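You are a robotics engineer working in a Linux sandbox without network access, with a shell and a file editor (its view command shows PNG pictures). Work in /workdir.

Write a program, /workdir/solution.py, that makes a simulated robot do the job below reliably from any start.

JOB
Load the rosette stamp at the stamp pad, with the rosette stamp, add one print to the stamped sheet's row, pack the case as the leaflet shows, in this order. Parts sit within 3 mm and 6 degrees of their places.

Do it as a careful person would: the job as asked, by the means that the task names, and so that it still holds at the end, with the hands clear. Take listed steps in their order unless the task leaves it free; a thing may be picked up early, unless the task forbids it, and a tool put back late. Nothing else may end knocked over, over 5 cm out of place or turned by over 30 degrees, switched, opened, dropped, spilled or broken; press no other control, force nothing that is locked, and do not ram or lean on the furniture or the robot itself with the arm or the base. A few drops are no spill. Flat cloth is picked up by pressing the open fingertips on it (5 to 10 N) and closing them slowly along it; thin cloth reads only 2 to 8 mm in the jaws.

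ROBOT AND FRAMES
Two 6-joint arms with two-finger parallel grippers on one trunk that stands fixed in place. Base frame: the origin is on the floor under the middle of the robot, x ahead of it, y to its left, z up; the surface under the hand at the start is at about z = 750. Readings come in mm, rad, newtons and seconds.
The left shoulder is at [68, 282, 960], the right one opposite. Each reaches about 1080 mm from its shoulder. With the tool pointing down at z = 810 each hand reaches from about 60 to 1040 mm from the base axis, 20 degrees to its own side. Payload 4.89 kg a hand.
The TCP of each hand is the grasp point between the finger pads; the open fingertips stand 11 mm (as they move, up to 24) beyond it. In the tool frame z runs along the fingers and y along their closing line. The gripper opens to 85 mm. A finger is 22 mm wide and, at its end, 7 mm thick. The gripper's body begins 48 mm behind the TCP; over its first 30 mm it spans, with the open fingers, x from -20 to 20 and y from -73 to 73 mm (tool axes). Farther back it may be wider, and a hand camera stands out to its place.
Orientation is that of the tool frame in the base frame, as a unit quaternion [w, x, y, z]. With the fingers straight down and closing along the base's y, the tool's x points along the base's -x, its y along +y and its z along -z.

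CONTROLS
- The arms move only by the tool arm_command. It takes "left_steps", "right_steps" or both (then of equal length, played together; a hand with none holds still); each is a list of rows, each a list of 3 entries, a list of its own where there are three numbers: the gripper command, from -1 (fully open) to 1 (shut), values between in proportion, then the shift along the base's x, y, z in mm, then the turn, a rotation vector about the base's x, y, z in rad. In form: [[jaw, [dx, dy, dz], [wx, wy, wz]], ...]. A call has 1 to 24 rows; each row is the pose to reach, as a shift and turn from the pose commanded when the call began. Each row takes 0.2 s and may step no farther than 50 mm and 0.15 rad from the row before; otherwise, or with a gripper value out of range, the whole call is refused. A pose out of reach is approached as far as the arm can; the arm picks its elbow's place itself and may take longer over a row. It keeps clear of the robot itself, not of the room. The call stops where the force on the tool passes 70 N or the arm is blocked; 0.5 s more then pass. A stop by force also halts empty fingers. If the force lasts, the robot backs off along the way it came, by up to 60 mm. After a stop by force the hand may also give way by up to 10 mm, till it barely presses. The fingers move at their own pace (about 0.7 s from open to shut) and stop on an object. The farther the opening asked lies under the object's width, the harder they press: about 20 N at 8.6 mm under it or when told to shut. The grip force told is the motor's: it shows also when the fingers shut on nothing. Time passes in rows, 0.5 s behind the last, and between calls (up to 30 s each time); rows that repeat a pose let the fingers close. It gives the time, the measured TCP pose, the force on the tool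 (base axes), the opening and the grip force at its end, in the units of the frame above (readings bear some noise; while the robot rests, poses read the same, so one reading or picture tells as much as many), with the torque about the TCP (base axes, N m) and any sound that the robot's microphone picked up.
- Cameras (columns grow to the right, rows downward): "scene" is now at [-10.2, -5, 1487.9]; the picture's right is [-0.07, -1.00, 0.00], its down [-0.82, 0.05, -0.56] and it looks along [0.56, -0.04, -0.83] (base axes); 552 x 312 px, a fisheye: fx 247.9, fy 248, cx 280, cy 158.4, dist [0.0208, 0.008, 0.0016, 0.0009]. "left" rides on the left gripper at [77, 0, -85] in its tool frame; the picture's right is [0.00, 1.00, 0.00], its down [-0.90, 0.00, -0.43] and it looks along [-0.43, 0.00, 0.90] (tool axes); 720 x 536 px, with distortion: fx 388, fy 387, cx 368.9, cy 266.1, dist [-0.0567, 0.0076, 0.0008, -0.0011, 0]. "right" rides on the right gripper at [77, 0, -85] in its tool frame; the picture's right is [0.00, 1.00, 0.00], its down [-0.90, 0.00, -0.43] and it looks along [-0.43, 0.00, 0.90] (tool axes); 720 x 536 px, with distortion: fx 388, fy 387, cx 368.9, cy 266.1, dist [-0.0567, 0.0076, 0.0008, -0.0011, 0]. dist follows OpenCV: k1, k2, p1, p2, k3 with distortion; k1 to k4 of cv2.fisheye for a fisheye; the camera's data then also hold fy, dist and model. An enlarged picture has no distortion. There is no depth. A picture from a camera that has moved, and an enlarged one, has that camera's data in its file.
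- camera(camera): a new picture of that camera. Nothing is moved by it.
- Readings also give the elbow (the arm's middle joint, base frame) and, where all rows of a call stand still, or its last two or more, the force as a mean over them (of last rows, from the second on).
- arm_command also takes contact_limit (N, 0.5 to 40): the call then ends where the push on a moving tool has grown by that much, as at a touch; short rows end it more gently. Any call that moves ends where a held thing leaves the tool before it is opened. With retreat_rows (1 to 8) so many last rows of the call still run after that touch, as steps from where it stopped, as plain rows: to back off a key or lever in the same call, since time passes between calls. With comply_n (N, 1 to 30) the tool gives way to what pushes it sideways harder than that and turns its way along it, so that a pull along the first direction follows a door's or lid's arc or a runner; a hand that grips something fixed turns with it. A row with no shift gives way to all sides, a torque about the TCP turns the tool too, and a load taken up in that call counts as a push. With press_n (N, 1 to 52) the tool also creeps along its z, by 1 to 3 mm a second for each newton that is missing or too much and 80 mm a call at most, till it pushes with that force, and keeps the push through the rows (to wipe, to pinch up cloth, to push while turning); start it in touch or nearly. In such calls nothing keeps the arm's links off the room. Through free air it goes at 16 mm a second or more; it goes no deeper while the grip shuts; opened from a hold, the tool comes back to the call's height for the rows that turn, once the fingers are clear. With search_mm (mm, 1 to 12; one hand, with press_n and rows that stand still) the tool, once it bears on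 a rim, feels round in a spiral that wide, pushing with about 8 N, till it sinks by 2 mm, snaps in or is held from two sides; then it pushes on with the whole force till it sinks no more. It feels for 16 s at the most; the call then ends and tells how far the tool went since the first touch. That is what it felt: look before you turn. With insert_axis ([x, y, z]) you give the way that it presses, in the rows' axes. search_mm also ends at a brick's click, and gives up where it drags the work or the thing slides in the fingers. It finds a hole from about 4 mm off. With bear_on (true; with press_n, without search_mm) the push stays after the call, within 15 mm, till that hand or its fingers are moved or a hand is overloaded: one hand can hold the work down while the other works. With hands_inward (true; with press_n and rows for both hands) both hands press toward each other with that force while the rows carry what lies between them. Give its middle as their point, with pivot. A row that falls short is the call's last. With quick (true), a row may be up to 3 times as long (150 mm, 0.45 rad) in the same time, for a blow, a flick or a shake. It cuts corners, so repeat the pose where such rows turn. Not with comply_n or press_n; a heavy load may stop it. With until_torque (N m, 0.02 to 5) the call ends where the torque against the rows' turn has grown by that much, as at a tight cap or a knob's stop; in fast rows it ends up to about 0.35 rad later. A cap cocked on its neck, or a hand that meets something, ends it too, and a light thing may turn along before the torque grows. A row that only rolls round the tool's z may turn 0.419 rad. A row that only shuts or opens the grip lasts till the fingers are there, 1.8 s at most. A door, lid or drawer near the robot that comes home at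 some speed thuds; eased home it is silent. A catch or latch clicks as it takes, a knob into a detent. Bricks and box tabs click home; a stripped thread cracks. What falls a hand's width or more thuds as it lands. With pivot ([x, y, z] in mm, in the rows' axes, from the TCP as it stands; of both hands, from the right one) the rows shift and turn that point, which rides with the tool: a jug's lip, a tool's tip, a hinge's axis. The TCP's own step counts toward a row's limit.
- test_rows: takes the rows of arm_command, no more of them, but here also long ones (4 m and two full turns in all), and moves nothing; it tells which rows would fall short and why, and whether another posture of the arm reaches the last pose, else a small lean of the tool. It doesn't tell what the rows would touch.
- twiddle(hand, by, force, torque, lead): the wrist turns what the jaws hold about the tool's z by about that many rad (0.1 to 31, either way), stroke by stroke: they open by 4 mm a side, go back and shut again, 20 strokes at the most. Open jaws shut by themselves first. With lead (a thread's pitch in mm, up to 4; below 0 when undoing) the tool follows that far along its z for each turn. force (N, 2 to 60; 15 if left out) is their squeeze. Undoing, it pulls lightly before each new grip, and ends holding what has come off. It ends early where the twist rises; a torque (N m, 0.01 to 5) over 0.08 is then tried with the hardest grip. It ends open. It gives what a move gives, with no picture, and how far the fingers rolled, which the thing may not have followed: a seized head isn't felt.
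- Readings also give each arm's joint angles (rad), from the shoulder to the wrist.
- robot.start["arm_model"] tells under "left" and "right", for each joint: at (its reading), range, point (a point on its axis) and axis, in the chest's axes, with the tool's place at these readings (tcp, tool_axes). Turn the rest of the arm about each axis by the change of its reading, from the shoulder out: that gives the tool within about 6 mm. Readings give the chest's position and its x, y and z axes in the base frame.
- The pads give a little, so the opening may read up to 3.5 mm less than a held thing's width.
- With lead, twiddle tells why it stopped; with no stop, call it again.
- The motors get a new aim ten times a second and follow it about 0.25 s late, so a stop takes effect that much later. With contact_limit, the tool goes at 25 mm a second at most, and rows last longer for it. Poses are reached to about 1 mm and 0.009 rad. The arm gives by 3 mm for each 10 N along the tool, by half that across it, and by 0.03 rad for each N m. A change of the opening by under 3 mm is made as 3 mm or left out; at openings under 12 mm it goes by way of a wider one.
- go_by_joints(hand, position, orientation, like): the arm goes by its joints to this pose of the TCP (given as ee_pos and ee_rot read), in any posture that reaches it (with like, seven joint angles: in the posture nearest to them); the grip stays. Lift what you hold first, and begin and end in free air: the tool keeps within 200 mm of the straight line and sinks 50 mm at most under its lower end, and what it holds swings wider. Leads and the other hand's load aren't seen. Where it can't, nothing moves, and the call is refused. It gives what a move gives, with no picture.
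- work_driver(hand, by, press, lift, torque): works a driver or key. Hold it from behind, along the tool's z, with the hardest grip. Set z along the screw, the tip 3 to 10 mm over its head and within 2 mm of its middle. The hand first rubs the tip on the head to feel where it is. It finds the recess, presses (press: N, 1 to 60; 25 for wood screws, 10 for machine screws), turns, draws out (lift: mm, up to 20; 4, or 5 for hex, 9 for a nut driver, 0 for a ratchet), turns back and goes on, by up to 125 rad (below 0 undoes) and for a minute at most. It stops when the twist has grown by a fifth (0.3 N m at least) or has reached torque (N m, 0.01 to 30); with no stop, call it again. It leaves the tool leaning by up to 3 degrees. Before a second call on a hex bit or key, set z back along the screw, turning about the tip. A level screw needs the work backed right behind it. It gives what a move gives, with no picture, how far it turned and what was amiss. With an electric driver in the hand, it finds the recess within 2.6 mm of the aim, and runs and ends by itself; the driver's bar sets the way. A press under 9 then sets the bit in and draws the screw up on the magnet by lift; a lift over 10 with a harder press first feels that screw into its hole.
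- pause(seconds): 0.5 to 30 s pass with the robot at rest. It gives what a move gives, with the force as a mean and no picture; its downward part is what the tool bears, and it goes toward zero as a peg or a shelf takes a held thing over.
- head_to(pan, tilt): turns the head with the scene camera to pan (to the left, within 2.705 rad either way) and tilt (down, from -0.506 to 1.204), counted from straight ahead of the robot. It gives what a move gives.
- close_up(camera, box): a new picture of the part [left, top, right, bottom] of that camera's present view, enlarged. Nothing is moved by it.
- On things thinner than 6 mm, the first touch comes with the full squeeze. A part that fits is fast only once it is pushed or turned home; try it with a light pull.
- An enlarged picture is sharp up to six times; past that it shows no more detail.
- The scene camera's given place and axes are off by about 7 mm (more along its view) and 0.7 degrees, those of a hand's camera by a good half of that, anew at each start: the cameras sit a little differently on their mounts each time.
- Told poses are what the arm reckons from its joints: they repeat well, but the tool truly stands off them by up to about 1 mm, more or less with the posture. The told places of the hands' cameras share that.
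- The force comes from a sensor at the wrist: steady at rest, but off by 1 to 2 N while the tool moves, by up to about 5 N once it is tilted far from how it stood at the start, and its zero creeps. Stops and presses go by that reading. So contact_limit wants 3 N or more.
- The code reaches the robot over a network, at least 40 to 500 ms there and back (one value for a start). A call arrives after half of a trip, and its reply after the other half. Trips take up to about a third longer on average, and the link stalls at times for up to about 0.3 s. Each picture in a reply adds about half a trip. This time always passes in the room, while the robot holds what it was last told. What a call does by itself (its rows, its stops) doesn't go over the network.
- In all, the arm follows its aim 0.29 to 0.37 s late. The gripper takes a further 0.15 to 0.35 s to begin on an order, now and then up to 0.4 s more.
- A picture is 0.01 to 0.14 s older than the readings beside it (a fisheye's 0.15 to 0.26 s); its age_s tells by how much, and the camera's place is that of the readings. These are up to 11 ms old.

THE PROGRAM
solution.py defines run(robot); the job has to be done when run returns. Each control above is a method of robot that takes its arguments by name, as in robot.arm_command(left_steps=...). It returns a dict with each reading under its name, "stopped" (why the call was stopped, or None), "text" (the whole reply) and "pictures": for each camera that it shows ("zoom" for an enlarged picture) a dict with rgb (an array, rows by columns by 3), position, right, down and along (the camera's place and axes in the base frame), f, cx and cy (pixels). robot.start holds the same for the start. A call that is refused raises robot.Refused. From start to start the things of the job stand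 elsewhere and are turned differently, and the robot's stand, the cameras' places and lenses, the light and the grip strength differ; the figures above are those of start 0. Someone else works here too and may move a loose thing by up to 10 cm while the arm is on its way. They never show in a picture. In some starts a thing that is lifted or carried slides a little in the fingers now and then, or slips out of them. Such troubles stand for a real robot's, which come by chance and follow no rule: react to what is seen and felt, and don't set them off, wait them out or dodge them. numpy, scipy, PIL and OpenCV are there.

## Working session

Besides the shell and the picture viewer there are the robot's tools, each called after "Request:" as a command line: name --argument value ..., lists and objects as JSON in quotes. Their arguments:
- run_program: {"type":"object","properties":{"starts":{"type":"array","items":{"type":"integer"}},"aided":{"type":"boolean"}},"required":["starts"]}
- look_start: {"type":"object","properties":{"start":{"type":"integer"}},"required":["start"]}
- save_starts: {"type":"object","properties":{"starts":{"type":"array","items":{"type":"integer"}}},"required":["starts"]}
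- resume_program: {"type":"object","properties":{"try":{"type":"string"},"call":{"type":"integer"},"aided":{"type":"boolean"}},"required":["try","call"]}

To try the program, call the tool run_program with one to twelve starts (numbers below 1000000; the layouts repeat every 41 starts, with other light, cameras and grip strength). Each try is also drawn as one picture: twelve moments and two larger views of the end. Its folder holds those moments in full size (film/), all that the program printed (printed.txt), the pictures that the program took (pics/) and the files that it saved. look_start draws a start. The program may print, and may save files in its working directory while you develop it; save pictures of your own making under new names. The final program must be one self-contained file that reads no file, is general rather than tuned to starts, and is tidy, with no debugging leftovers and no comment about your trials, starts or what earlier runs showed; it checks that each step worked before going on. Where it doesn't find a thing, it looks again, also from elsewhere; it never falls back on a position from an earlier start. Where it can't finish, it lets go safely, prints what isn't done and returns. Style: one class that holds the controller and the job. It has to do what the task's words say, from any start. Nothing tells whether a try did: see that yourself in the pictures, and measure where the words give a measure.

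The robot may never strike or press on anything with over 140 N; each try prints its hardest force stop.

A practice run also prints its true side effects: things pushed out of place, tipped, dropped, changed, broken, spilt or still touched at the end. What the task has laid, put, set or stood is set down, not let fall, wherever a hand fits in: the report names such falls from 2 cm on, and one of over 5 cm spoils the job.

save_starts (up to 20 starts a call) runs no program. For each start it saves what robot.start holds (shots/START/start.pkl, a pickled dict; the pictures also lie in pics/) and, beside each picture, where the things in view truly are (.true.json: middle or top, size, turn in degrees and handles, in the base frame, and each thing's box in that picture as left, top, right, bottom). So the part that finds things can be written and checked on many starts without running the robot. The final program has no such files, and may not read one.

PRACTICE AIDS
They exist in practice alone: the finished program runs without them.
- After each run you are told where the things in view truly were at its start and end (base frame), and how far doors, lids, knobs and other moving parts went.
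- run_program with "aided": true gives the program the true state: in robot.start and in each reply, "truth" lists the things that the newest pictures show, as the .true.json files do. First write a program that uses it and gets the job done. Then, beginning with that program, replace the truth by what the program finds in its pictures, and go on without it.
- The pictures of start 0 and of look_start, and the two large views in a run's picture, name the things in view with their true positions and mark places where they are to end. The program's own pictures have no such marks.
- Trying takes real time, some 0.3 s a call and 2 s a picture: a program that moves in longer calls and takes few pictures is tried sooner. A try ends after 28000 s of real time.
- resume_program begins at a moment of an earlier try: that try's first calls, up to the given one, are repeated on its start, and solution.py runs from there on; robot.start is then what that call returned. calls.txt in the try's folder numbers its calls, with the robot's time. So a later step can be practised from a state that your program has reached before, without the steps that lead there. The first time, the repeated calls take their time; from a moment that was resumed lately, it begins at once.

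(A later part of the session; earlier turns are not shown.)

View /tmp/m.png

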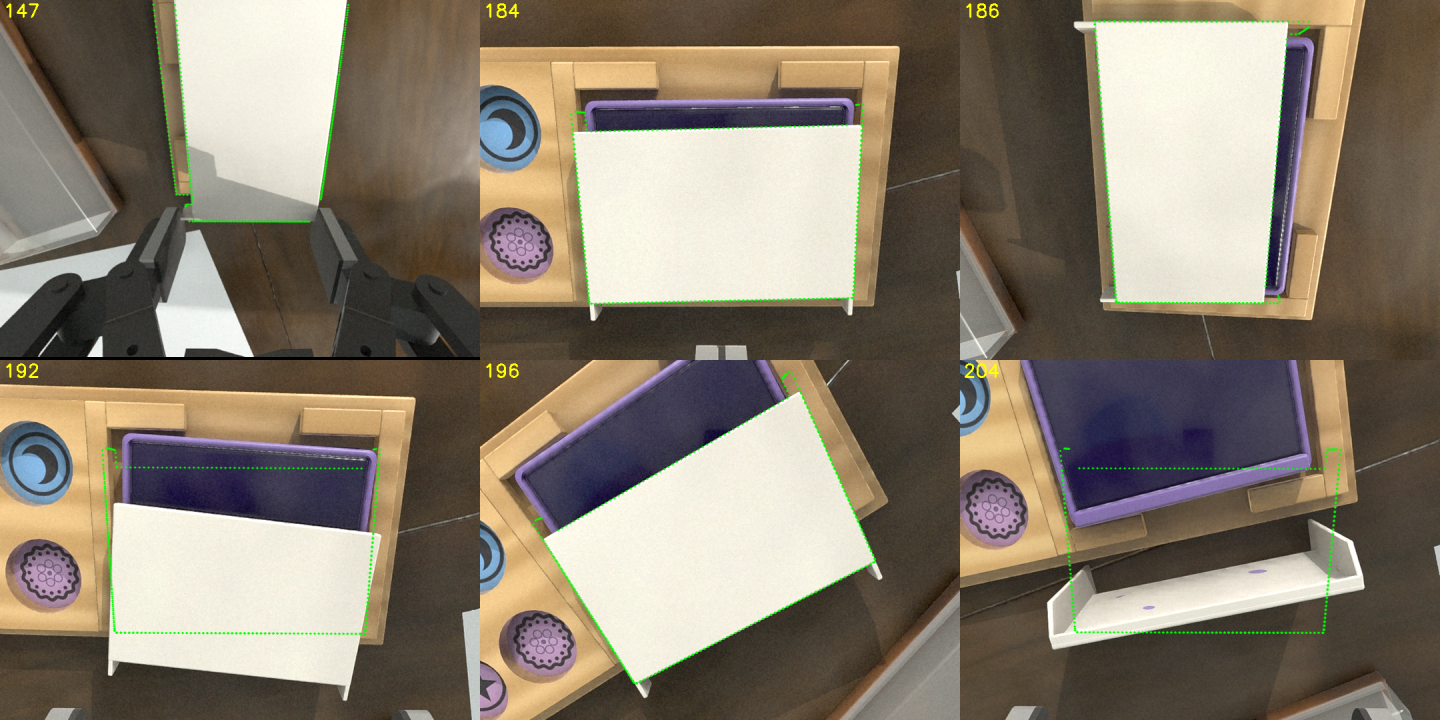

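```bash
cd /workdir; wc -l src/*.py; cat src/a_geometry.py src/b_models.py
```

```text
tools/dev.py [run call [patchdict]] builds traced dev program (env G,S = abort limits; resume from an arm_command call). trace in runs/*/trace.txt
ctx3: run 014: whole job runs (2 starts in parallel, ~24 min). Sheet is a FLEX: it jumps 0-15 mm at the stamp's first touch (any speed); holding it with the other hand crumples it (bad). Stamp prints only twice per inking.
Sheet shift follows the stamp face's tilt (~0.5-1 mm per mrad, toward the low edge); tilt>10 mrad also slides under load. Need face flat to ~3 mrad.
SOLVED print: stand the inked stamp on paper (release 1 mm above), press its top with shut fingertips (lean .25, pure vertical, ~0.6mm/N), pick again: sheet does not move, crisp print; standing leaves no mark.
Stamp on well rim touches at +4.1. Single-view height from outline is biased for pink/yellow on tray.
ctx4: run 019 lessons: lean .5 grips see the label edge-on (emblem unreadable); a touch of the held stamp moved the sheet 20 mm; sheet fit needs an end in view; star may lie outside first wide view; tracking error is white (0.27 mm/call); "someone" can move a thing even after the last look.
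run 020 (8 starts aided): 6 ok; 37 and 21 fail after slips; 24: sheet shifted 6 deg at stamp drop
  147 src/a_geometry.py
  197 src/b_models.py
  229 src/c_pictures.py
  211 src/d_controller.py
  186 src/e_finding.py
  150 src/f_handling.py
  196 src/g_job.py
 1316 total
"""Ink the rosette stamp, add a print to the sheet's row and pack the stamp case.

Lengths are in mm and angles in rad. A pose is a 4 x 4 matrix. The frame of a thing lies under
its middle, with x along its length and z up. Things are found by their colours in the hand
cameras' pictures and then measured by fitting their shapes to the edges seen there.
"""
from contextlib import suppress
from functools import lru_cache
from itertools import chain, cycle, product
from types import SimpleNamespace as Record

import cv2
import numpy as np
from scipy.ndimage import gaussian_filter1d
from scipy.spatial import ConvexHull
from scipy.spatial.transform import Rotation


# ---------------------------------------------------------------- poses and shapes

def pose(x=0.0, y=0.0, z=0.0, yaw=0.0, pitch=0.0, roll=0.0):
    matrix = np.eye(4)
    matrix[:3, :3] = Rotation.from_euler("ZYX", [yaw, pitch, roll]).as_matrix()
    matrix[:3, 3] = x, y, z
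    return matrix


def offset(vector):
    """The pose of a shift and a rotation vector, given as six numbers."""
    matrix = pose(*vector[:3])
    matrix[:3, :3] = Rotation.from_rotvec(vector[3:]).as_matrix()
    return matrix


def inverse(matrix):
    return np.linalg.inv(matrix)


def transform(matrix, points):
    return np.asarray(points, float) @ matrix[:3, :3].T + matrix[:3, 3]


def raised(matrix, height):
    return pose(z=height) @ matrix


def heading(matrix):
    return np.arctan2(matrix[1, 0], matrix[0, 0])


def tilt(matrix):
    return np.arccos(np.clip(matrix[2, 2], -1, 1))


def wrap(angle, period=2 * np.pi):
    return (angle + period / 2) % period - period / 2


def apart(first, second):
    """The level distance of two poses."""
    return np.linalg.norm(first[:2, 3] - second[:2, 3])


def levelled(matrix, z):
    return pose(*matrix[:2, 3], z, heading(matrix))


def turns(count):
    return np.arange(count) * 2 * np.pi / count


def polar(radii):
    """Points at even angles round the origin, the first on the y axis."""
    angle = turns(len(radii))
    return np.c_[-np.sin(angle), np.cos(angle)] * np.array(radii)[:, None]


def circle(radius, x=0.0, y=0.0, count=40):
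    return polar([radius] * count) + [x, y]


def rectangle(length, width, x=0.0, y=0.0):
    return np.array([[-1, -1], [1, -1], [1, 1], [-1, 1]]) * [length / 2, width / 2] + [x, y]


def level(outline, z):
    return np.c_[outline, np.full(len(outline), float(z))]


def solid(*points):
    """A convex part: its corners, its triangles and its bounding planes."""
    hull = ConvexHull(np.vstack(points))
    return Record(corners=hull.points[hull.vertices], triangles=hull.points[hull.simplices],
                  planes=np.unique(hull.equations.round(3), axis=0))


def prism(outline, bottom, top):
    return solid(level(outline, bottom), level(outline, top))


def turned(*profile):
    """A convex part turned about z from (radius, height) pairs."""
    return solid(*(level(circle(radius), z) for radius, z in profile))


def pierces(part, eye, points, margin, end=1.0):
    """Whether the sight lines from eye to the points (or on to `end` times as far) meet the part."""
    normals = part.planes[:, :3]
    room = margin - part.planes[:, 3] - normals @ eye
    rate = (points - eye) @ normals.T
    share = room / np.where(np.abs(rate) < 1e-9, 1e-9, rate)
    enter = np.where(rate < 0, share, 0).max(axis=1)
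    leave = np.where(rate >= 0, share, end).min(axis=1)
    return enter < np.minimum(leave, end)


def surface(parts, spacing):
    """The corners of some parts, and points spread over their faces."""
    points = []
    for triangle in np.vstack([part.triangles for part in parts]):
        steps = int(np.linalg.norm(np.ptp(triangle, axis=0)) / spacing) + 1
        shares = [(a, b, steps - a - b) for a in range(steps + 1) for b in range(steps + 1 - a)]
        points.extend(np.array(shares) / steps @ triangle)
    kept = np.unique(np.round(np.array(points) / spacing), axis=0, return_index=True)[1]
    return np.vstack([np.array(points)[kept]] + [part.corners for part in parts])


def clearance(points, obstacles):
    """How far the points keep from the obstacles, given as (shape, pose); 20 if farther."""
    least = 20.0
    for model, where in obstacles:
        local = transform(inverse(where), points)
        near = local[np.all((local > model.corners.min(axis=0) - least) & (local < model.corners.max(axis=0) + least), axis=1)]
        for part in model.parts if len(near) else ():
            least = min(least, (near @ part.planes[:, :3].T + part.planes[:, 3]).max(axis=1).min())
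    return least


def along(loop, spacing):
    """Points spread evenly round a closed line, and the line's direction at each."""
    sides = np.roll(loop, -1, axis=0) - loop
    lengths = np.linalg.norm(sides, axis=1)
    ends = np.cumsum(lengths)
    runs = np.arange(spacing / 2, ends[-1], spacing)
    side = np.searchsorted(ends, runs)
    directions = sides[side] / lengths[side, None]
    return loop[side] + directions * (runs - ends[side] + lengths[side])[:, None], directions


# ---------------------------------------------------------------- the robot

DESK = 750.0
SIDE = {"left": 1, "right": -1}
SHOULDER = np.array([60.0, 420.0, 960.0])
WRIST_BEHIND, WRIST_ASIDE, WRIST_LINK = 242.0, 133.0, 100.0
EASY_STRETCH, FULL_STRETCH, WRIST_ROLL = 785.0, 810.0, 2.85
CAMERA_PLACE, SIGHT = np.array([[77.0, 0.0, -85.0], [-0.26, 0.0, 0.966]])
JAWS = 85.0
DOWNWARD = pose(pitch=np.pi)
TRAVEL_HEIGHT = DESK + 125
RESTS = {"left": (380.0, 450.0, 1050.0), "right": (330.0, -660.0, 1050.0)}
GIVE = 0.5


def hand_pose(x, y, z, yaw=0.0, lean=0.0):
    """Fingers down, the camera behind them as seen along yaw, the fingertips leaning ahead."""
    return pose(x, y, z, yaw, -lean) @ DOWNWARD


def fingertip(opening):
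    """How far the fingertips stand beyond the TCP."""
    return np.sqrt(57.5 ** 2 - (opening / 2 - 5.5) ** 2) - 33


def gripper(opening):
    """The fingers, their linkage and the body, in the tool's frame."""
    tip, half = fingertip(opening), opening / 2
    parts = [prism(rectangle(44, 100), -85, -48)]
    for side in (-1, 1):
        parts.append(prism(rectangle(22, 7.5, y=side * (half + 3.75)), tip - 38, tip))
        parts.append(solid(level(rectangle(15, 9, y=side * (half + 8)), tip - 1),
                           level(rectangle(15, 20, y=side * (half + 12)), tip - 40)))
        parts.append(solid(level(rectangle(30, 26, y=side * (half + 13)), tip - 38),
                           level(rectangle(40, 30 + half / 2, y=side * (28 + 0.45 * half)), -60)))
    return parts


@lru_cache
def hand_points(opening):
    """Points on the gripper and its camera, in the tool's frame."""
    body, *fingers = gripper(opening)
    return np.vstack([surface(fingers, 4), surface([body, prism(rectangle(70, 80, x=65), -115, -78)], 10)])


def posture(hand, tool):
    """The arm's bearing, its stretch from shoulder to wrist and the wrist's roll at a tool pose."""
    wrist = tool[:3, 3] - WRIST_BEHIND * tool[:3, 2] - SHOULDER * [1, SIDE[hand], 1]
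    aside = np.arcsin(min(1.0, WRIST_ASIDE / np.linalg.norm(wrist[:2])))
    bearing = np.arctan2(wrist[1], wrist[0]) + SIDE[hand] * aside
    link = np.cross(tool[:3, 2], [-np.sin(bearing), np.cos(bearing), 0])
    link /= np.linalg.norm(link)
    span = wrist - WRIST_LINK * link
    stretch = np.hypot(span[:2] @ [np.cos(bearing), np.sin(bearing)], span[2])
    return bearing, stretch, np.arctan2(-link @ tool[:3, 1], -link @ tool[:3, 0])


# ---------------------------------------------------------------- the things

FLOOR, DECK, BAY, WELL = 5.6, 13.0, -68.0, 14.2
WELLS = {name: (5.6 + 33.0 * (k % 4), 20.0 if k < 4 else -20.0)
         for k, name in enumerate(["rosette", "star", "heart", "sun", "moon", "flower", "arrow"])}
STAMP_HEIGHT, LABEL, PRINT = 27.0, 4.7, 9.0
FELT, HOOD_ROOF = 11.5, 34.3
TOP = pose(z=STAMP_HEIGHT)

DESK_COLOUR, WOOD, PURPLE, WHITE = (51, 40, 29), (140, 111, 72), (85, 68, 125), (172, 175, 168)
COLOURS = {"rosette": (124, 97, 136), "star": (124, 97, 136), "heart": (135, 81, 101), "sun": (135, 113, 46),
           "moon": (65, 98, 134), "flower": (135, 81, 42), "arrow": (130, 50, 51),
           "leaf": (90, 118, 53), "tick": (62, 110, 73), "drop": (64, 111, 122)}
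BRIGHTER, DARKER, ANY = np.full(3, 0.58), np.full(3, -0.58), np.zeros(3)
BLUER, WARMER, GREYER = np.array([[-0.3, -0.35, 0.9], [0.8, 0.5, 0.0], [0.3, 0.5, 0.8]])


def mark(outline, z, step, window=None):
    """A printed edge: the colour step into it, and the window, at the deck's height, in which it shows."""
    return Record(loop=level(outline, z), step=step, window=window)


def shape(bodies, spacing, sketch=(), marks=(), parts=None, **handling):
    """A thing: the bodies that give its outline (convex parts, and the colour step into them), the spacing
    of its edge points, its sketch from above, its solid parts and, if it is handled, its grips and width."""
    parts = parts or [part for body, _ in bodies for part in body]
    corners = np.vstack([part.corners for part in parts])
    return Record(bodies=bodies, spacing=spacing, sketch=sketch, marks=marks, parts=parts, corners=corners,
                  skin=surface(parts, 10) if handling else None, height=corners[:, 2].max(),
                  radius=np.linalg.norm(corners[:, :2], axis=1).max(), **handling)


def pinch(width, x, z, yaw, lean=0.0):
    """The tool's pose in a thing's frame with the fingertips at x and their lowest corner at z."""
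    return hand_pose(x, 0, z + 11 * abs(np.sin(lean)), yaw, lean) @ pose(z=-fingertip(width))


def case_shape():
    parts = [prism(rectangle(256, 92), 0, FLOOR), prism(rectangle(144, 82, 51), FLOOR, DECK),
             prism(rectangle(8, 82, -119), FLOOR, DECK)]
    parts += [prism(rectangle(27, 8.5, x, y), FLOOR, DECK) for x, y in rectangle(67, 73.5, BAY)]
    bay = rectangle(84, 58, BAY)
    marks = [mark(bay, FLOOR + 0.2, BLUER, rectangle(92, 63, BAY))]
    sketch = [(rectangle(256, 92), WOOD), (bay, PURPLE)]
    for name, (x, y) in WELLS.items():
        sketch.append((circle(WELL, x, y), np.multiply(COLOURS[name], 0.7)))
        if name != "rosette":
            marks += [mark(circle(radius, x, y), FLOOR + 0.2, step, circle(WELL - 1.5, x, y))
                      for radius, step in ((10.97, DARKER), (9.57, BRIGHTER))]
    outline = [parts[0], prism(rectangle(171, 82, 37.5), FLOOR, DECK), prism(rectangle(35, 82, -105.5), FLOOR, DECK)]
    return shape([(outline, WARMER)], 2.5, sketch, marks, parts)


def pad_shape():
    rims = [level(np.vstack([circle(radius, x, y, 16) for x, y in rectangle(80, 54)]), z)
            for radius, z in ((2.4, 0.4), (3, 1), (3, 12.3), (2.4, 12.9))]
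    parts = [solid(*rims), prism(rectangle(83.4, 4.8, y=27.6), 10, 14.2)]
    felt = rectangle(81.25, 52.9, y=-1.3)
    grips = [pinch(60, 0, 3.5, yaw, lean) for yaw in turns(2) for lean in (0, 0.25, -0.25, 0.5, -0.5)]
    return shape([(parts, BLUER)], 1.5, [(rectangle(86, 60), PURPLE), (felt, (35, 32, 60))],
                 [mark(felt, 12.6, DARKER, rectangle(90, 60, y=-7))], width=60, grips=grips)


def lid_shape():
    """The lid has no back wall; it is gripped at an end, where its skirt stands out past the pad."""
    parts = [prism(rectangle(91.1, 57, y=-3.05), 11.5, 12.6), prism(rectangle(91.1, 1.5, y=-30.8), 8.8, 12.6)]
    skirt = np.array([[31.5, 0], [31.5, 12.6], [-31.5, 12.6], [-31.5, 8.8], [-23.2, 0]])
    for x in (-44.8, 44.8):
        parts.append(solid(*(np.c_[np.full(len(skirt), x + half), skirt] for half in (-0.75, 0.75))))
    grips = [pose(yaw=end) @ pinch(63, 40.5 + 11 * np.cos(lean), 7, yaw, lean * np.cos(yaw))
             for end in turns(2) for yaw in turns(2) for lean in (0, 0.25, 0.45)]
    return shape([(parts, BRIGHTER)], 1.5, [(rectangle(91, 57, y=-3), WHITE)], width=63, grips=grips)


def hood_shape():
    shell = [prism(rectangle(252.5, 89.1), 8, HOOD_ROOF)]
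    knob = [turned((7.9, HOOD_ROOF), (7.9, 43)), turned((7.9, 41.7), (11, 43.7), (11, 53.6), (8.8, 56))]
    sketch = [(rectangle(254, 90), (71, 68, 67)), (circle(11), WOOD)]
    grips = [pinch(22, 0, 38, np.pi / 2 + yaw, lean) for yaw in turns(2) for lean in (0, 0.2, -0.2)]
    parts = [prism(rectangle(254, 90), 0, HOOD_ROOF)] + knob
    return shape([(shell, GREYER), (knob, WARMER)], 2.0, sketch, parts=parts, width=22, grips=grips)


def emblem(name):
    """A stamp's emblem as layers of (outlines, inked), in units of its radius."""
    def discs(radius, ring, count):
        return [circle(radius, x, y) for x, y in polar([ring] * count)]

    if name == "rosette":
        wave = 0.935 + 0.045 * np.cos(14 * turns(168))
        return [([polar(wave + 0.06)], 1), ([polar(wave - 0.06)], 0), (discs(0.063, 0.72, 16), 1),
                (discs(0.165, 0.325, 6) + [circle(0.08)], 0.6), (discs(0.135, 0.325, 6), 0)]
    t = turns(60)
    heart = 0.038 * np.c_[16 * np.sin(t) ** 3, 2.5 + np.cos(np.outer(t, [1, 2, 3, 4])) @ [13, -5, -2, -1]]
    ray = level(rectangle(0.09, 0.27, y=0.615), 0)
    arrow = np.array([[0, 0.68], [-0.5, 0], [-0.19, 0], [-0.19, -0.68], [0.19, -0.68], [0.19, 0], [0.5, 0]])
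    figures = {"star": [([polar([0.75, 0.31] * 5)], 1)], "heart": [([heart], 1)], "arrow": [([arrow], 1)],
               "sun": [([circle(0.32)] + [transform(pose(yaw=yaw), ray)[:, :2] for yaw in turns(12)], 1)],
               "moon": [([circle(0.62)], 1), ([circle(0.52, 0.3, 0.15)], 0)], "flower": [(discs(0.23, 0.43, 5), 1)]}
    return [([circle(1)], 1), ([circle(0.872)], 0)] + figures[name]


def stamp_shape():
    parts = [turned((13, 3.3), (13.5, 3.8), (13.5, 8), (13.1, 8.4)), turned((6.8, 8), (6.7, 25.5), (5.7, STAMP_HEIGHT))]
    grips = [pinch(13.3, 0, 11, yaw, lean) for yaw in turns(24) for lean in (0, 0.25, -0.25, 0.5, -0.5)]
    return shape([(parts, ANY)], 1.0, width=13.3, grips=grips)


def label_shape(name):
    """The dark ring round a stamp's emblem, in the frame of the stamp's top."""
    marks = [mark(LABEL * outlines[0], 0, DARKER if inked else BRIGHTER) for outlines, inked in emblem(name)[:2]]
    return shape([], 0.4, marks=marks, parts=[turned((LABEL, -1), (LABEL, 0))])


def sheet_shape():
    return shape([([prism(rectangle(210, 297), 0, 0.1)], BRIGHTER)], 3.0, [(rectangle(210, 297), WHITE)])


def leaflet_shape():
    """The room that the leaflet on its stand takes up, in the frame of the sheet before it."""
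    return shape([([prism(rectangle(420, 100, y=255), 0, 280)], ANY)], 3.0)


SHAPES = {"case": case_shape(), "pad": pad_shape(), "lid": lid_shape(), "hood": hood_shape(),
          "sheet": sheet_shape(), "leaflet": leaflet_shape(), **dict.fromkeys(COLOURS, stamp_shape())}
LABELS = {name: label_shape(name) for name in WELLS}
PLAIN_RING = LABELS["star"]
TABLE = shape([([prism(rectangle(3000, 3000), DESK - 30, DESK)], ANY)], 3.0)

# The parts of the desk in which a search for each thing begins.
ZONES = {"case": (550, -240), "hood": (700, -240), "sheet": (750, 10), "lid": (800, 280), "pad": (800, 280),
         **{name: (730, 180) if name in ("rosette", "star") else (810, -240) for name in COLOURS}}

# The leaflet's order: each part's place in the case, and how often its look repeats in a turn.
LID_ON_PAD = pose(0, -1.4, 2)
PLACES = {"pad": pose(BAY, 0, FLOOR), "lid": pose(BAY, 0, FLOOR) @ LID_ON_PAD,
          **{name: pose(x, y, FLOOR) for name, (x, y) in WELLS.items()}, "hood": pose(z=FLOOR)}
FOLDS = {**dict.fromkeys(PLACES, 1), "rosette": 2, "star": 5, "sun": 12, "flower": 5, "hood": 2}
```

```bash
cd /workdir; cat src/c_pictures.py
```

```text
# ---------------------------------------------------------------- pictures

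def corrected(view, optics):
    """A view whose camera is shifted, turned and given another focal length by seven numbers."""
    return Record(**{**vars(view), "camera": view.told @ offset(optics[:6]), "focal": view.told_focal * (1 + optics[6])})


def project(view, points):
    """The pixels at which points of the base frame show."""
    local = transform(inverse(view.camera), points)
    x, y = (local[..., k] / np.maximum(local[..., 2], 5.0) for k in (0, 1))
    k1, k2, p1, p2, k3 = view.distortion
    r2 = x * x + y * y
    radial = 1 + r2 * (k1 + r2 * (k2 + r2 * k3))
    bent = np.stack([x * radial + 2 * p1 * x * y + p2 * (r2 + 2 * x * x),
                     y * radial + 2 * p2 * x * y + p1 * (r2 + 2 * y * y)], axis=-1)
    return bent * view.focal + view.centre


def sample(image, pixels):
    pixels = np.clip(pixels, -100, 10000).astype(np.float32)
    return cv2.remap(image, pixels[..., 0], pixels[..., 1], cv2.INTER_LINEAR)


def tones(rgb):
    """Log brightness and two log colour ratios, of which shadows change little but the first."""
    red, green, blue = np.moveaxis(np.log(np.asarray(rgb, np.float32) + 3), -1, 0)
    return np.stack([(red + green + blue) / 3, red - green, blue - green], axis=-1)


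def rectify(view, plane, half, grain):
    """The picture laid on a square of a plane's x and y, and where it shows that plane."""
    steps = np.arange(-round(half / grain), round(half / grain) + 1) * grain
    x, y = np.meshgrid(steps, steps)
    pixels = project(view, transform(plane, np.dstack([x, y, 0 * x])))
    shrink = grain * view.focal[0] / np.linalg.norm(view.camera[:3, 3] - plane[:3, 3])
    image = cv2.GaussianBlur(view.rgb, (0, 0), max(0.3, 0.4 * shrink))
    return sample(image, pixels), sample(view.clear, pixels) > 0.99


def peaks(score, count, spacing):
    """The highest separate peaks of a square map, as (score, cells from its middle, index)."""
    score, middle, found = score.copy(), (len(score) - 1) / 2, []
    for _ in range(count):
        row, column = np.unravel_index(np.argmax(score), score.shape)
        found.append((score[row, column], np.array([column - middle, row - middle]), (row, column)))
        cv2.circle(score, (int(column), int(row)), int(spacing), -1.0, -1)
    return found


def match(image, pattern, mask, angles):
    """For each place of a square pattern in the image, its best correlation when turned by the angles, and that angle."""
    middle = (len(pattern) - 1) // 2
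    best, best_angle = -1.0, 0.0
    for angle in angles:
        turn = cv2.getRotationMatrix2D((middle, middle), -np.degrees(angle), 1.0)
        template, counted = (cv2.warpAffine(layer, turn, mask.shape, borderMode=cv2.BORDER_REPLICATE)
                             for layer in (pattern, mask))
        score = cv2.matchTemplate(image, template, cv2.TM_CCOEFF_NORMED, mask=(counted > 0.5).astype(np.uint8))
        score[~(np.abs(score) <= 1)] = 0
        best, best_angle = np.maximum(best, score), np.where(score > best, angle, best_angle)
    return best, best_angle


def painted(layers, half, grain, ground):
    """A square picture of layers of (outlines, colour) on a plain ground."""
    middle = round(half / grain)
    side = 2 * middle + 1
    fine = np.full((4 * side, 4 * side, np.size(ground)), ground, np.float32)
    for outlines, colour in layers:
        for outline in outlines:
            corners = np.round(((outline / grain + middle) * 4 + 1.5) * 16).astype(np.int32)
            cv2.fillPoly(fine, [corners], np.ravel(colour).astype(float).tolist(), cv2.LINE_8, 4)
    return cv2.resize(fine, (side, side), interpolation=cv2.INTER_AREA)


def label_places(view, plane, radius):
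    """Poses on a plane, within a radius of its origin, at which a label's ring shows, the nearest first."""
    grain = 0.2
    brightness = tones(rectify(view, plane, radius + 5.4, grain)[0])[..., 0]
    lines = cv2.morphologyEx(brightness, cv2.MORPH_BLACKHAT, cv2.getStructuringElement(cv2.MORPH_ELLIPSE, (7, 7)))
    ring = painted([([circle(LABEL)], 1), ([circle(0.872 * LABEL)], 0)], 5.4, grain, 0)
    mask = painted([([circle(5.4)], 1), ([circle(3.3)], 0)], 5.4, grain, 0)
    score = match(cv2.GaussianBlur(lines, (0, 0), 1.2), cv2.GaussianBlur(ring, (0, 0), 1.2), mask, [0.0])[0]
    places = [cells * grain for value, cells, _ in peaks(score, 3, 8 / grain) if value > 0.4]
    return [plane @ pose(*place) for place in sorted(places, key=np.linalg.norm)]


def read_emblem(view, label, name):
    """How well a stamp's emblem matches the picture at a label, and the label's pose turned the least to suit it."""
    def details(image):
        return cv2.GaussianBlur(image, (0, 0), 1.2) - cv2.GaussianBlur(image, (0, 0), 4.0)

    grain, half = LABEL / 40, 180 // FOLDS[name]
    darkness = -tones(rectify(view, label, 1.3 * LABEL, grain)[0])[..., 0]
    pattern, disc = (painted(layers, 1.2, 1 / 40, 0) for layers in (emblem(name), [([circle(1)], 1)]))
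    score, angle = match(details(darkness), details(pattern), disc, np.radians(np.arange(-half, half)))
    best, cells, index = peaks(score, 1, 1)[0]
    return best, label @ pose(*(cells * grain), 0, angle[index])


def likeness(image, colour):
    """For each pixel, how near its hue is to a colour's, from 0 to 1."""
    return np.exp(-np.sum((tones(image) - tones(colour))[..., 1:] ** 2, axis=-1) / 0.06)


def sketch_places(view, model, middle, radius):
    """Poses near the middle at which the picture resembles a thing's sketch, the best first."""
    grain, balance = 3.0, np.float32([1, 2, 2])
    image, shown = rectify(view, pose(*middle[:2], DESK + 0.6 * model.height), radius + model.radius + 3 * grain, grain)
    if not shown.any():
        return []
    image = tones(image) * balance
    image[~shown] = np.median(image[shown], axis=0)
    layers = [([outline], colour) for outline, colour in model.sketch]
    pattern = tones(painted(layers, model.radius + 3 * grain, grain, DESK_COLOUR)) * balance
    mask = cv2.dilate(painted([([model.sketch[0][0]], 1)], model.radius + 3 * grain, grain, 0), np.ones((7, 7)))
    score, angle = match(image, pattern, mask, turns(72))
    return [pose(*(middle[:2] + cells * grain), DESK, angle[index])
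            for value, cells, index in peaks(score, 2, 12) if value > 0.2]


def colour_places(view, colour, middle, radius, height=14):
    """Poses near the middle at which the picture has a stamp-sized patch of a colour, the best first."""
    grain = 1.5
    image, shown = rectify(view, pose(*middle[:2], DESK + height), radius, grain)
    inner, outer = (painted([([circle(size)], 1)], 30, grain, 0) for size in (12, 28))
    outer -= painted([([circle(20)], 1)], 30, grain, 0)
    score = cv2.filter2D(likeness(image, colour) * shown, -1, inner / inner.sum() - 1.5 * outer / outer.sum())
    return [pose(*(middle[:2] + cells * grain), DESK) for value, cells, _ in peaks(score, 6, 14) if value > 0.15]


def model_edges(view, model, where, screens):
    """The points of a thing's outline and marks that should show, their directions and colour steps."""
    eye = transform(inverse(where), view.camera[:3, 3])
    groups = []
    for parts, step in model.bodies:
        for part in parts:
            pixels = project(view, transform(where, part.corners)).astype(np.float32)
            points, directions = along(part.corners[cv2.convexHull(pixels, False, True, False)[:, 0]], model.spacing)
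            outward = np.cross(points - eye, directions)
            beside = points + 0.15 * outward / np.linalg.norm(outward, axis=1, keepdims=True)
            shown = ~np.any([pierces(other, eye, beside, 0.0, end=9.0) for other in parts], axis=0)
            groups.append((points[shown], directions[shown], np.tile(step, (shown.sum(), 1))))
    for printed in model.marks:
        points, directions = along(printed.loop, 0.7 * model.spacing)
        shown = np.ones(len(points), bool)
        if printed.window is not None:
            at_deck = points + (eye - points) * (DECK - points[:, 2:]) / (eye[2] - points[:, 2:])
            window = printed.window.astype(np.float32)
            shown = np.array([cv2.pointPolygonTest(window, tuple(point[:2]), False) > 0 for point in at_deck])
        groups.append((points[shown], directions[shown], np.tile(printed.step, (shown.sum(), 1))))
    points, directions, steps = (np.vstack(column) for column in zip(*groups))
    shown = sample(view.clear, project(view, transform(where, points))[None])[0] > 0.99
    for screen, place in screens:
        local = inverse(place) @ where
        for part in screen.parts:
            shown &= ~pierces(part, transform(local, eye), transform(local, points), 0.3)
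    return points[shown], directions[shown], steps[shown]


def seen_edges(view, model, where, screens, reach):
    """For each model edge point, the likeliest edge of the picture within reach of it."""
    points, directions, steps = model_edges(view, model, where, screens)
    if len(points) < 12:
        return None
    pixels = project(view, transform(where, points))
    tangents = project(view, transform(where, points + 0.1 * directions)) - pixels
    tangents /= np.linalg.norm(tangents, axis=1, keepdims=True)
    inward = np.c_[tangents[:, 1], -tangents[:, 0]]
    scale = view.focal[0] / np.linalg.norm(view.camera[:3, 3] - where[:3, 3])
    span = max(reach * scale, 2.0)
    places = np.linspace(-1.5, 1.5, 49) * span
    blur = max(0.7, span / 8)
    image = cv2.GaussianBlur(view.rgb, (0, 0), 0.7 * blur)
    across = pixels[:, None] + places[:, None] * inward[:, None]
    profile = sum(sample(image, across + k * 2 * blur * tangents[:, None]) for k in (-1, 0, 1)) / 3
    cell = places[1] - places[0]
    slope = gaussian_filter1d(profile, 0.7 * blur / cell, axis=1, order=1) * blur / cell
    strength = np.where(steps.any(axis=1)[:, None], np.einsum("nsk,nk->ns", slope, steps),
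                        np.linalg.norm(slope, axis=2))
    before, here, after = strength[:, :-2], strength[:, 1:-1], strength[:, 2:]
    merit = np.where((here >= before) & (here > after), here, 0) * np.exp(-(places[1:-1] / span) ** 2)
    best = np.arange(len(points)), merit.argmax(axis=1)
    shift = 0.5 * (before - after)[best] / np.minimum((before - 2 * here + after)[best], -1e-6)
    found = pixels + (places[1:-1][best[1]] + cell * np.clip(shift, -1, 1))[:, None] * inward
    contrast = merit[best] / (profile.mean(axis=(1, 2)) + 15)
    return Record(view=view, points=points, directions=directions, found=found, inward=inward, scale=scale,
                  weight=np.clip(contrast / 0.03 - 0.3, 0, 1))


def misfit(edges, view, where):
    """How far, in mm, the edges seen lie from those of the thing at a pose."""
    return np.sum((project(view, transform(where, edges.points)) - edges.found) * edges.inward, axis=1) / edges.scale


def solve(errors, weight, start, spread, tolerance):
    """Robust least squares over parameters that are expected within their spread of zero."""
    values = np.array(start, float)
    free = np.flatnonzero(spread)
    for _ in range(5):
        error = errors(values)
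        slopes = np.array([errors(values + 0.01 * spread * (np.arange(len(values)) == k)) - error
                           for k in free]).T / 0.01
        trust = weight / (1 + (error / tolerance) ** 2) ** 2 / (3 * tolerance) ** 2
        normal = slopes.T @ (slopes * trust[:, None]) + np.eye(len(free))
        values[free] -= spread[free] * np.linalg.solve(normal, slopes.T @ (trust * error) + values[free] / spread[free])
    return values


def fit_shape(view, model, guess, spread, scopes, screens=(), frame=None):
    """Fit a shape to the edges within ever smaller scopes of it. It may shift and turn in the frame (else its
    own) by about the spread. Gives its pose and the share of its edges that the picture bears out,
    which counts as none if they all run one way."""
    frame = guess if frame is None else frame
    inner = inverse(frame) @ guess
    values, edges = np.zeros(6), None
    for scope in scopes:
        edges = seen_edges(view, model, frame @ offset(values) @ inner, screens, scope)
        if edges is None:
            return guess, 0.0
        values = solve(lambda v: misfit(edges, view, frame @ offset(v) @ inner), edges.weight,
                       values, spread, max(scope / 2, 0.7 / edges.scale))
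    where = frame @ offset(values) @ inner
    borne_out = edges.weight * (np.abs(misfit(edges, view, where)) < max(0.4, 1.0 / edges.scale))
    crosswise = np.linalg.eigvalsh(edges.directions.T * borne_out @ edges.directions)[1]
    return where, np.mean(borne_out) if crosswise > 4 else 0.0
```

```bash
cd /workdir; cat src/d_controller.py
```

```text
# ---------------------------------------------------------------- the controller and the job

# How far a fit expects a thing to be shifted along and turned about x, y and z.
STANDING = np.array([5, 5, 0.7, 0.002, 0.002, 0.1])
ASKEW = np.array([5, 5, 5, 0.1, 0.1, 0.1])
IN_JAWS = np.array([2, 1, 2, 0.01, 0.05, 0.02])
SHIFTED = np.array([5, 5, 10, 0, 0, 0])
TIPPED = np.array([0, 0, 0, 0.1, 0.1, 0])
GOOD_FIT = {**dict.fromkeys(SHAPES, 0.65), "hood": 0.5}
OVERVIEW = 390
PAPER_GAP = 1.2
TRIES = 5


class Setback(Exception):
    """A step has not worked, and may be tried again."""


class StampJob:
    """Controls both arms and their cameras, and does the job."""

    def __init__(self, robot):
        self.robot = robot
        self.state = dict(robot.start)
        self.jaws = dict.fromkeys(SIDE, JAWS)
        self.held = dict.fromkeys(SIDE)
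        self.optics = {hand: np.zeros(7) for hand in SIDE}
        self.lens = {hand: self.as_view(hand, robot.start["pictures"][hand]) for hand in SIDE}
        self.resting = dict.fromkeys(SIDE, False)
        self.at = {}
        self.packed = set()
        self.print_place = None
        self.pressed = False
        self.steps_done = 0

    # ------------------------------------------------------------ moving

    def tool(self, hand):
        w, x, y, z = self.state[f"{hand}_ee_rot"]
        matrix = pose(*self.state[f"{hand}_ee_pos"])
        matrix[:3, :3] = Rotation.from_quat([x, y, z, w]).as_matrix()
        return matrix

    def opening(self, hand):
        return self.state[f"{hand}_opening"]

    def lift_force(self, hand):
        return self.state[f"{hand}_ft_force"][2]

    def play(self, hand, poses, **options):
        """Send poses as rows; false if the robot stopped on the way."""
        origin = self.tool(hand)
        jaw = 1 - 2 * self.jaws[hand] / JAWS
        for first in range(0, len(poses), 24):
            part = poses[first:first + 24]
            rows = [[jaw, (step[:3, 3] - origin[:3, 3]).tolist(),
                     Rotation.from_matrix(step[:3, :3] @ origin[:3, :3].T).as_rotvec().tolist()] for step in part]
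            self.state.update(self.robot.arm_command(**{f"{hand}_steps": rows}, **options))
            self.check_holds()
            if self.state["stopped"]:
                return False
            origin = part[-1]
        return True

    def check_holds(self):
        """Notice when a held thing has left the fingers."""
        for hand, load in self.held.items():
            if load and self.opening(hand) < load.model.width - 4:
                self.held[hand] = None
                self.at[load.name] = levelled(self.tool(hand) @ load.pose, DESK)
                raise Setback(f"the {load.name} slipped out of the fingers")

    def line(self, hand, start, end, stride):
        """Poses on a straight line, turning the way round that the wrist allows."""
        def numbers(tool):
            yaw, pitch, roll = Rotation.from_matrix((tool @ DOWNWARD)[:3, :3]).as_euler("ZYX")
            bearing = posture(hand, tool)[0]
            return np.r_[tool[:3, 3], bearing + wrap(yaw - bearing), pitch, roll]

        first = numbers(start)
        change = numbers(end) - first
        count = int(max(np.linalg.norm(change[:3]) / stride, np.linalg.norm(change[3:]) / 0.11)) + 1
        return [pose(*(first + change * (k + 1) / count)) @ DOWNWARD for k in range(count)]

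    def path(self, hand, waypoints, stride):
        poses = [self.tool(hand)]
        for waypoint in waypoints:
            poses += self.line(hand, poses[-1], waypoint, stride)
        return poses[1:]

    def move(self, hand, *waypoints, stride=40.0):
        """Move through free air."""
        if not self.play(hand, self.path(hand, waypoints, stride)):
            raise Setback(f"the {hand} arm was stopped: {self.state['stopped']}")

    def feel(self, hand, *waypoints, stride, limit):
        """Move until the tool touches something; true if it did."""
        return not self.play(hand, self.path(hand, waypoints, stride), contact_limit=limit)

    def set_jaws(self, hand, opening):
        self.jaws[hand] = opening
        self.play(hand, [self.tool(hand)])

    def travel(self, hand, target, height=TRAVEL_HEIGHT):
        """Go to a pose at no less than a height on the way, with the other hand out of the way."""
        self.rest("left" if hand == "right" else "right")
        self.resting[hand] = False
        self.cross(hand, target, height)

    def cross(self, hand, target, height):
        up, over = (raised(end, max(0.0, height - end[2, 3])) for end in (self.tool(hand), target))
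        self.move(hand, up, up, over, over, target, stride=30.0 if self.held[hand] else 45.0)

    def rest(self, hand):
        if not self.resting[hand]:
            self.jaws[hand] = JAWS
            self.cross(hand, hand_pose(*RESTS[hand]), TRAVEL_HEIGHT)
            self.resting[hand] = True

    # ------------------------------------------------------------ looking

    def as_view(self, hand, picture):
        """A picture with its camera, and a mask of the part that the gripper leaves clear."""
        tool = self.tool(hand)
        told = pose(*transform(tool, CAMERA_PLACE))
        axes = np.array([picture[axis] for axis in ("right", "down", "along")]).T
        told[:3, :3] = Rotation.from_matrix(axes).as_matrix()
        view = corrected(Record(rgb=picture["rgb"].astype(np.float32), tool=tool, told=told,
                                told_focal=np.array([picture["f"], picture.get("fy", picture["f"])]),
                                centre=np.array([picture["cx"], picture["cy"]]),
                                distortion=picture.get("dist", np.zeros(5))), self.optics[hand])
        view.clear = np.zeros(view.rgb.shape[:2], np.float32)
        view.clear[4:-4, 4:-4] = 1
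        for part in gripper(self.opening(hand)):
            hull = cv2.convexHull(np.clip(project(view, transform(tool, part.corners)), -9000, 9000).astype(np.int32))
            cv2.fillConvexPoly(view.clear, hull, 0)
            cv2.polylines(view.clear, [hull], True, 0, int(view.focal[0] / 55))
        return view

    def look(self, hand):
        self.state.update(self.robot.camera(camera=hand))
        return self.as_view(hand, self.state["pictures"][hand])

    def look_close(self, hand, point, radius):
        """An enlarged picture of what lies within a radius of a point."""
        lens = corrected(self.lens[hand], self.optics[hand])
        lens.camera = self.tool(hand) @ inverse(lens.tool) @ lens.camera
        size = np.array(lens.rgb.shape[1::-1])
        reach = radius * lens.focal[1] / np.linalg.norm(point - lens.camera[:3, 3])
        half = size / size[1] * np.clip(reach, 44, size[1] / 2)
        middle = np.clip(project(lens, point), half, size - half)
        self.state.update(self.robot.close_up(camera=hand, box=[int(k) for k in np.r_[middle - half, middle + half]]))
        return self.as_view(hand, self.state["pictures"]["zoom"])

    def look_at(self, hand, name, where):
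        """A picture of a thing, enlarged unless the thing is big."""
        model = SHAPES[name]
        if model.radius > 100:
            return self.look(hand)
        return self.look_close(hand, transform(where, [0, 0, model.height / 2]), max(model.radius + 8, 34))

    def face(self, hand, point, distance, turn=0.0, lean=-0.1):
        """Bring the camera over a point, tipped toward the shoulder as far as reach and room demand."""
        bearing = posture(hand, hand_pose(*point))[0]
        tool = hand_pose(0, 0, 0, bearing + turn, lean)
        tool[:3, 3] = -tool[:3, :3] @ (distance * SIGHT + CAMERA_PLACE)
        for tip in np.arange(0, 1.0, 0.05):
            target = pose(*point, bearing, -tip) @ pose(yaw=-bearing) @ tool
            room = clearance(transform(target, hand_points(JAWS)), self.obstacles(None))
            if posture(hand, target)[1] < EASY_STRETCH and room > 15:
                break
        self.travel(hand, target)

    def others(self, name):
        """All things but one, standing or held, as (shape, pose)."""
        things = [(SHAPES[other], where) for other, where in self.at.items() if other != name]
        return things + [(load.model, self.tool(hand) @ load.pose)
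                         for hand, load in self.held.items() if load and load.name != name]

    def fit(self, view, name, guess, spread, reach, frame=None):
        """Fit a thing's shape to a picture in which other things hide parts of it. The case counts as
        a little lower, so that what barely stands out of it is not taken as hidden."""
        screens = [(model, raised(where, -2.0 * (model is SHAPES["case"]))) for model, where in self.others(name)
                   if model is not SHAPES[name] or apart(where, guess) > 20]
        return fit_shape(view, SHAPES[name], guess, spread, np.geomspace(reach, 0.6, 5), screens, frame)

    def calibrate(self, hand):
        """Work out how a hand's camera sits on its mount, from views of the case from several sides."""
        self.glimpse(hand, "case")
        case, views = levelled(self.at["case"], DESK), []
        for turn, lean in ((-1.1, 0.0), (0.0, 0.45), (1.1, 0.0)):
            self.face(hand, case[:3, 3], 240, turn, lean)
            views.append(self.look(hand))

        def errors(values):
            return np.concatenate([misfit(seen, corrected(seen.view, values[:7]), case @ offset(values[7:]))
                                   for seen in edges])

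        values, spread = np.zeros(13), np.array([4, 4, 4, 0.008, 0.008, 0.008, 0.01, 10, 10, 0.3, 0, 0, 0.05])
        for scope in np.geomspace(10, 1.2, 7):
            edges = [seen_edges(corrected(view, values[:7]), SHAPES["case"], case @ offset(values[7:]),
                                self.others("case"), scope) for view in views]
            if None in edges:
                raise Setback("the case is out of sight")
            weight = np.concatenate([seen.weight for seen in edges])
            values = solve(errors, weight, values, spread, scope / 2)
        if np.mean(weight * (np.abs(errors(values)) < 0.6)) < 0.85:
            raise Setback("the views of the case do not agree")
        self.optics[hand], self.at["case"] = values[:7], case @ offset(values[7:])
```

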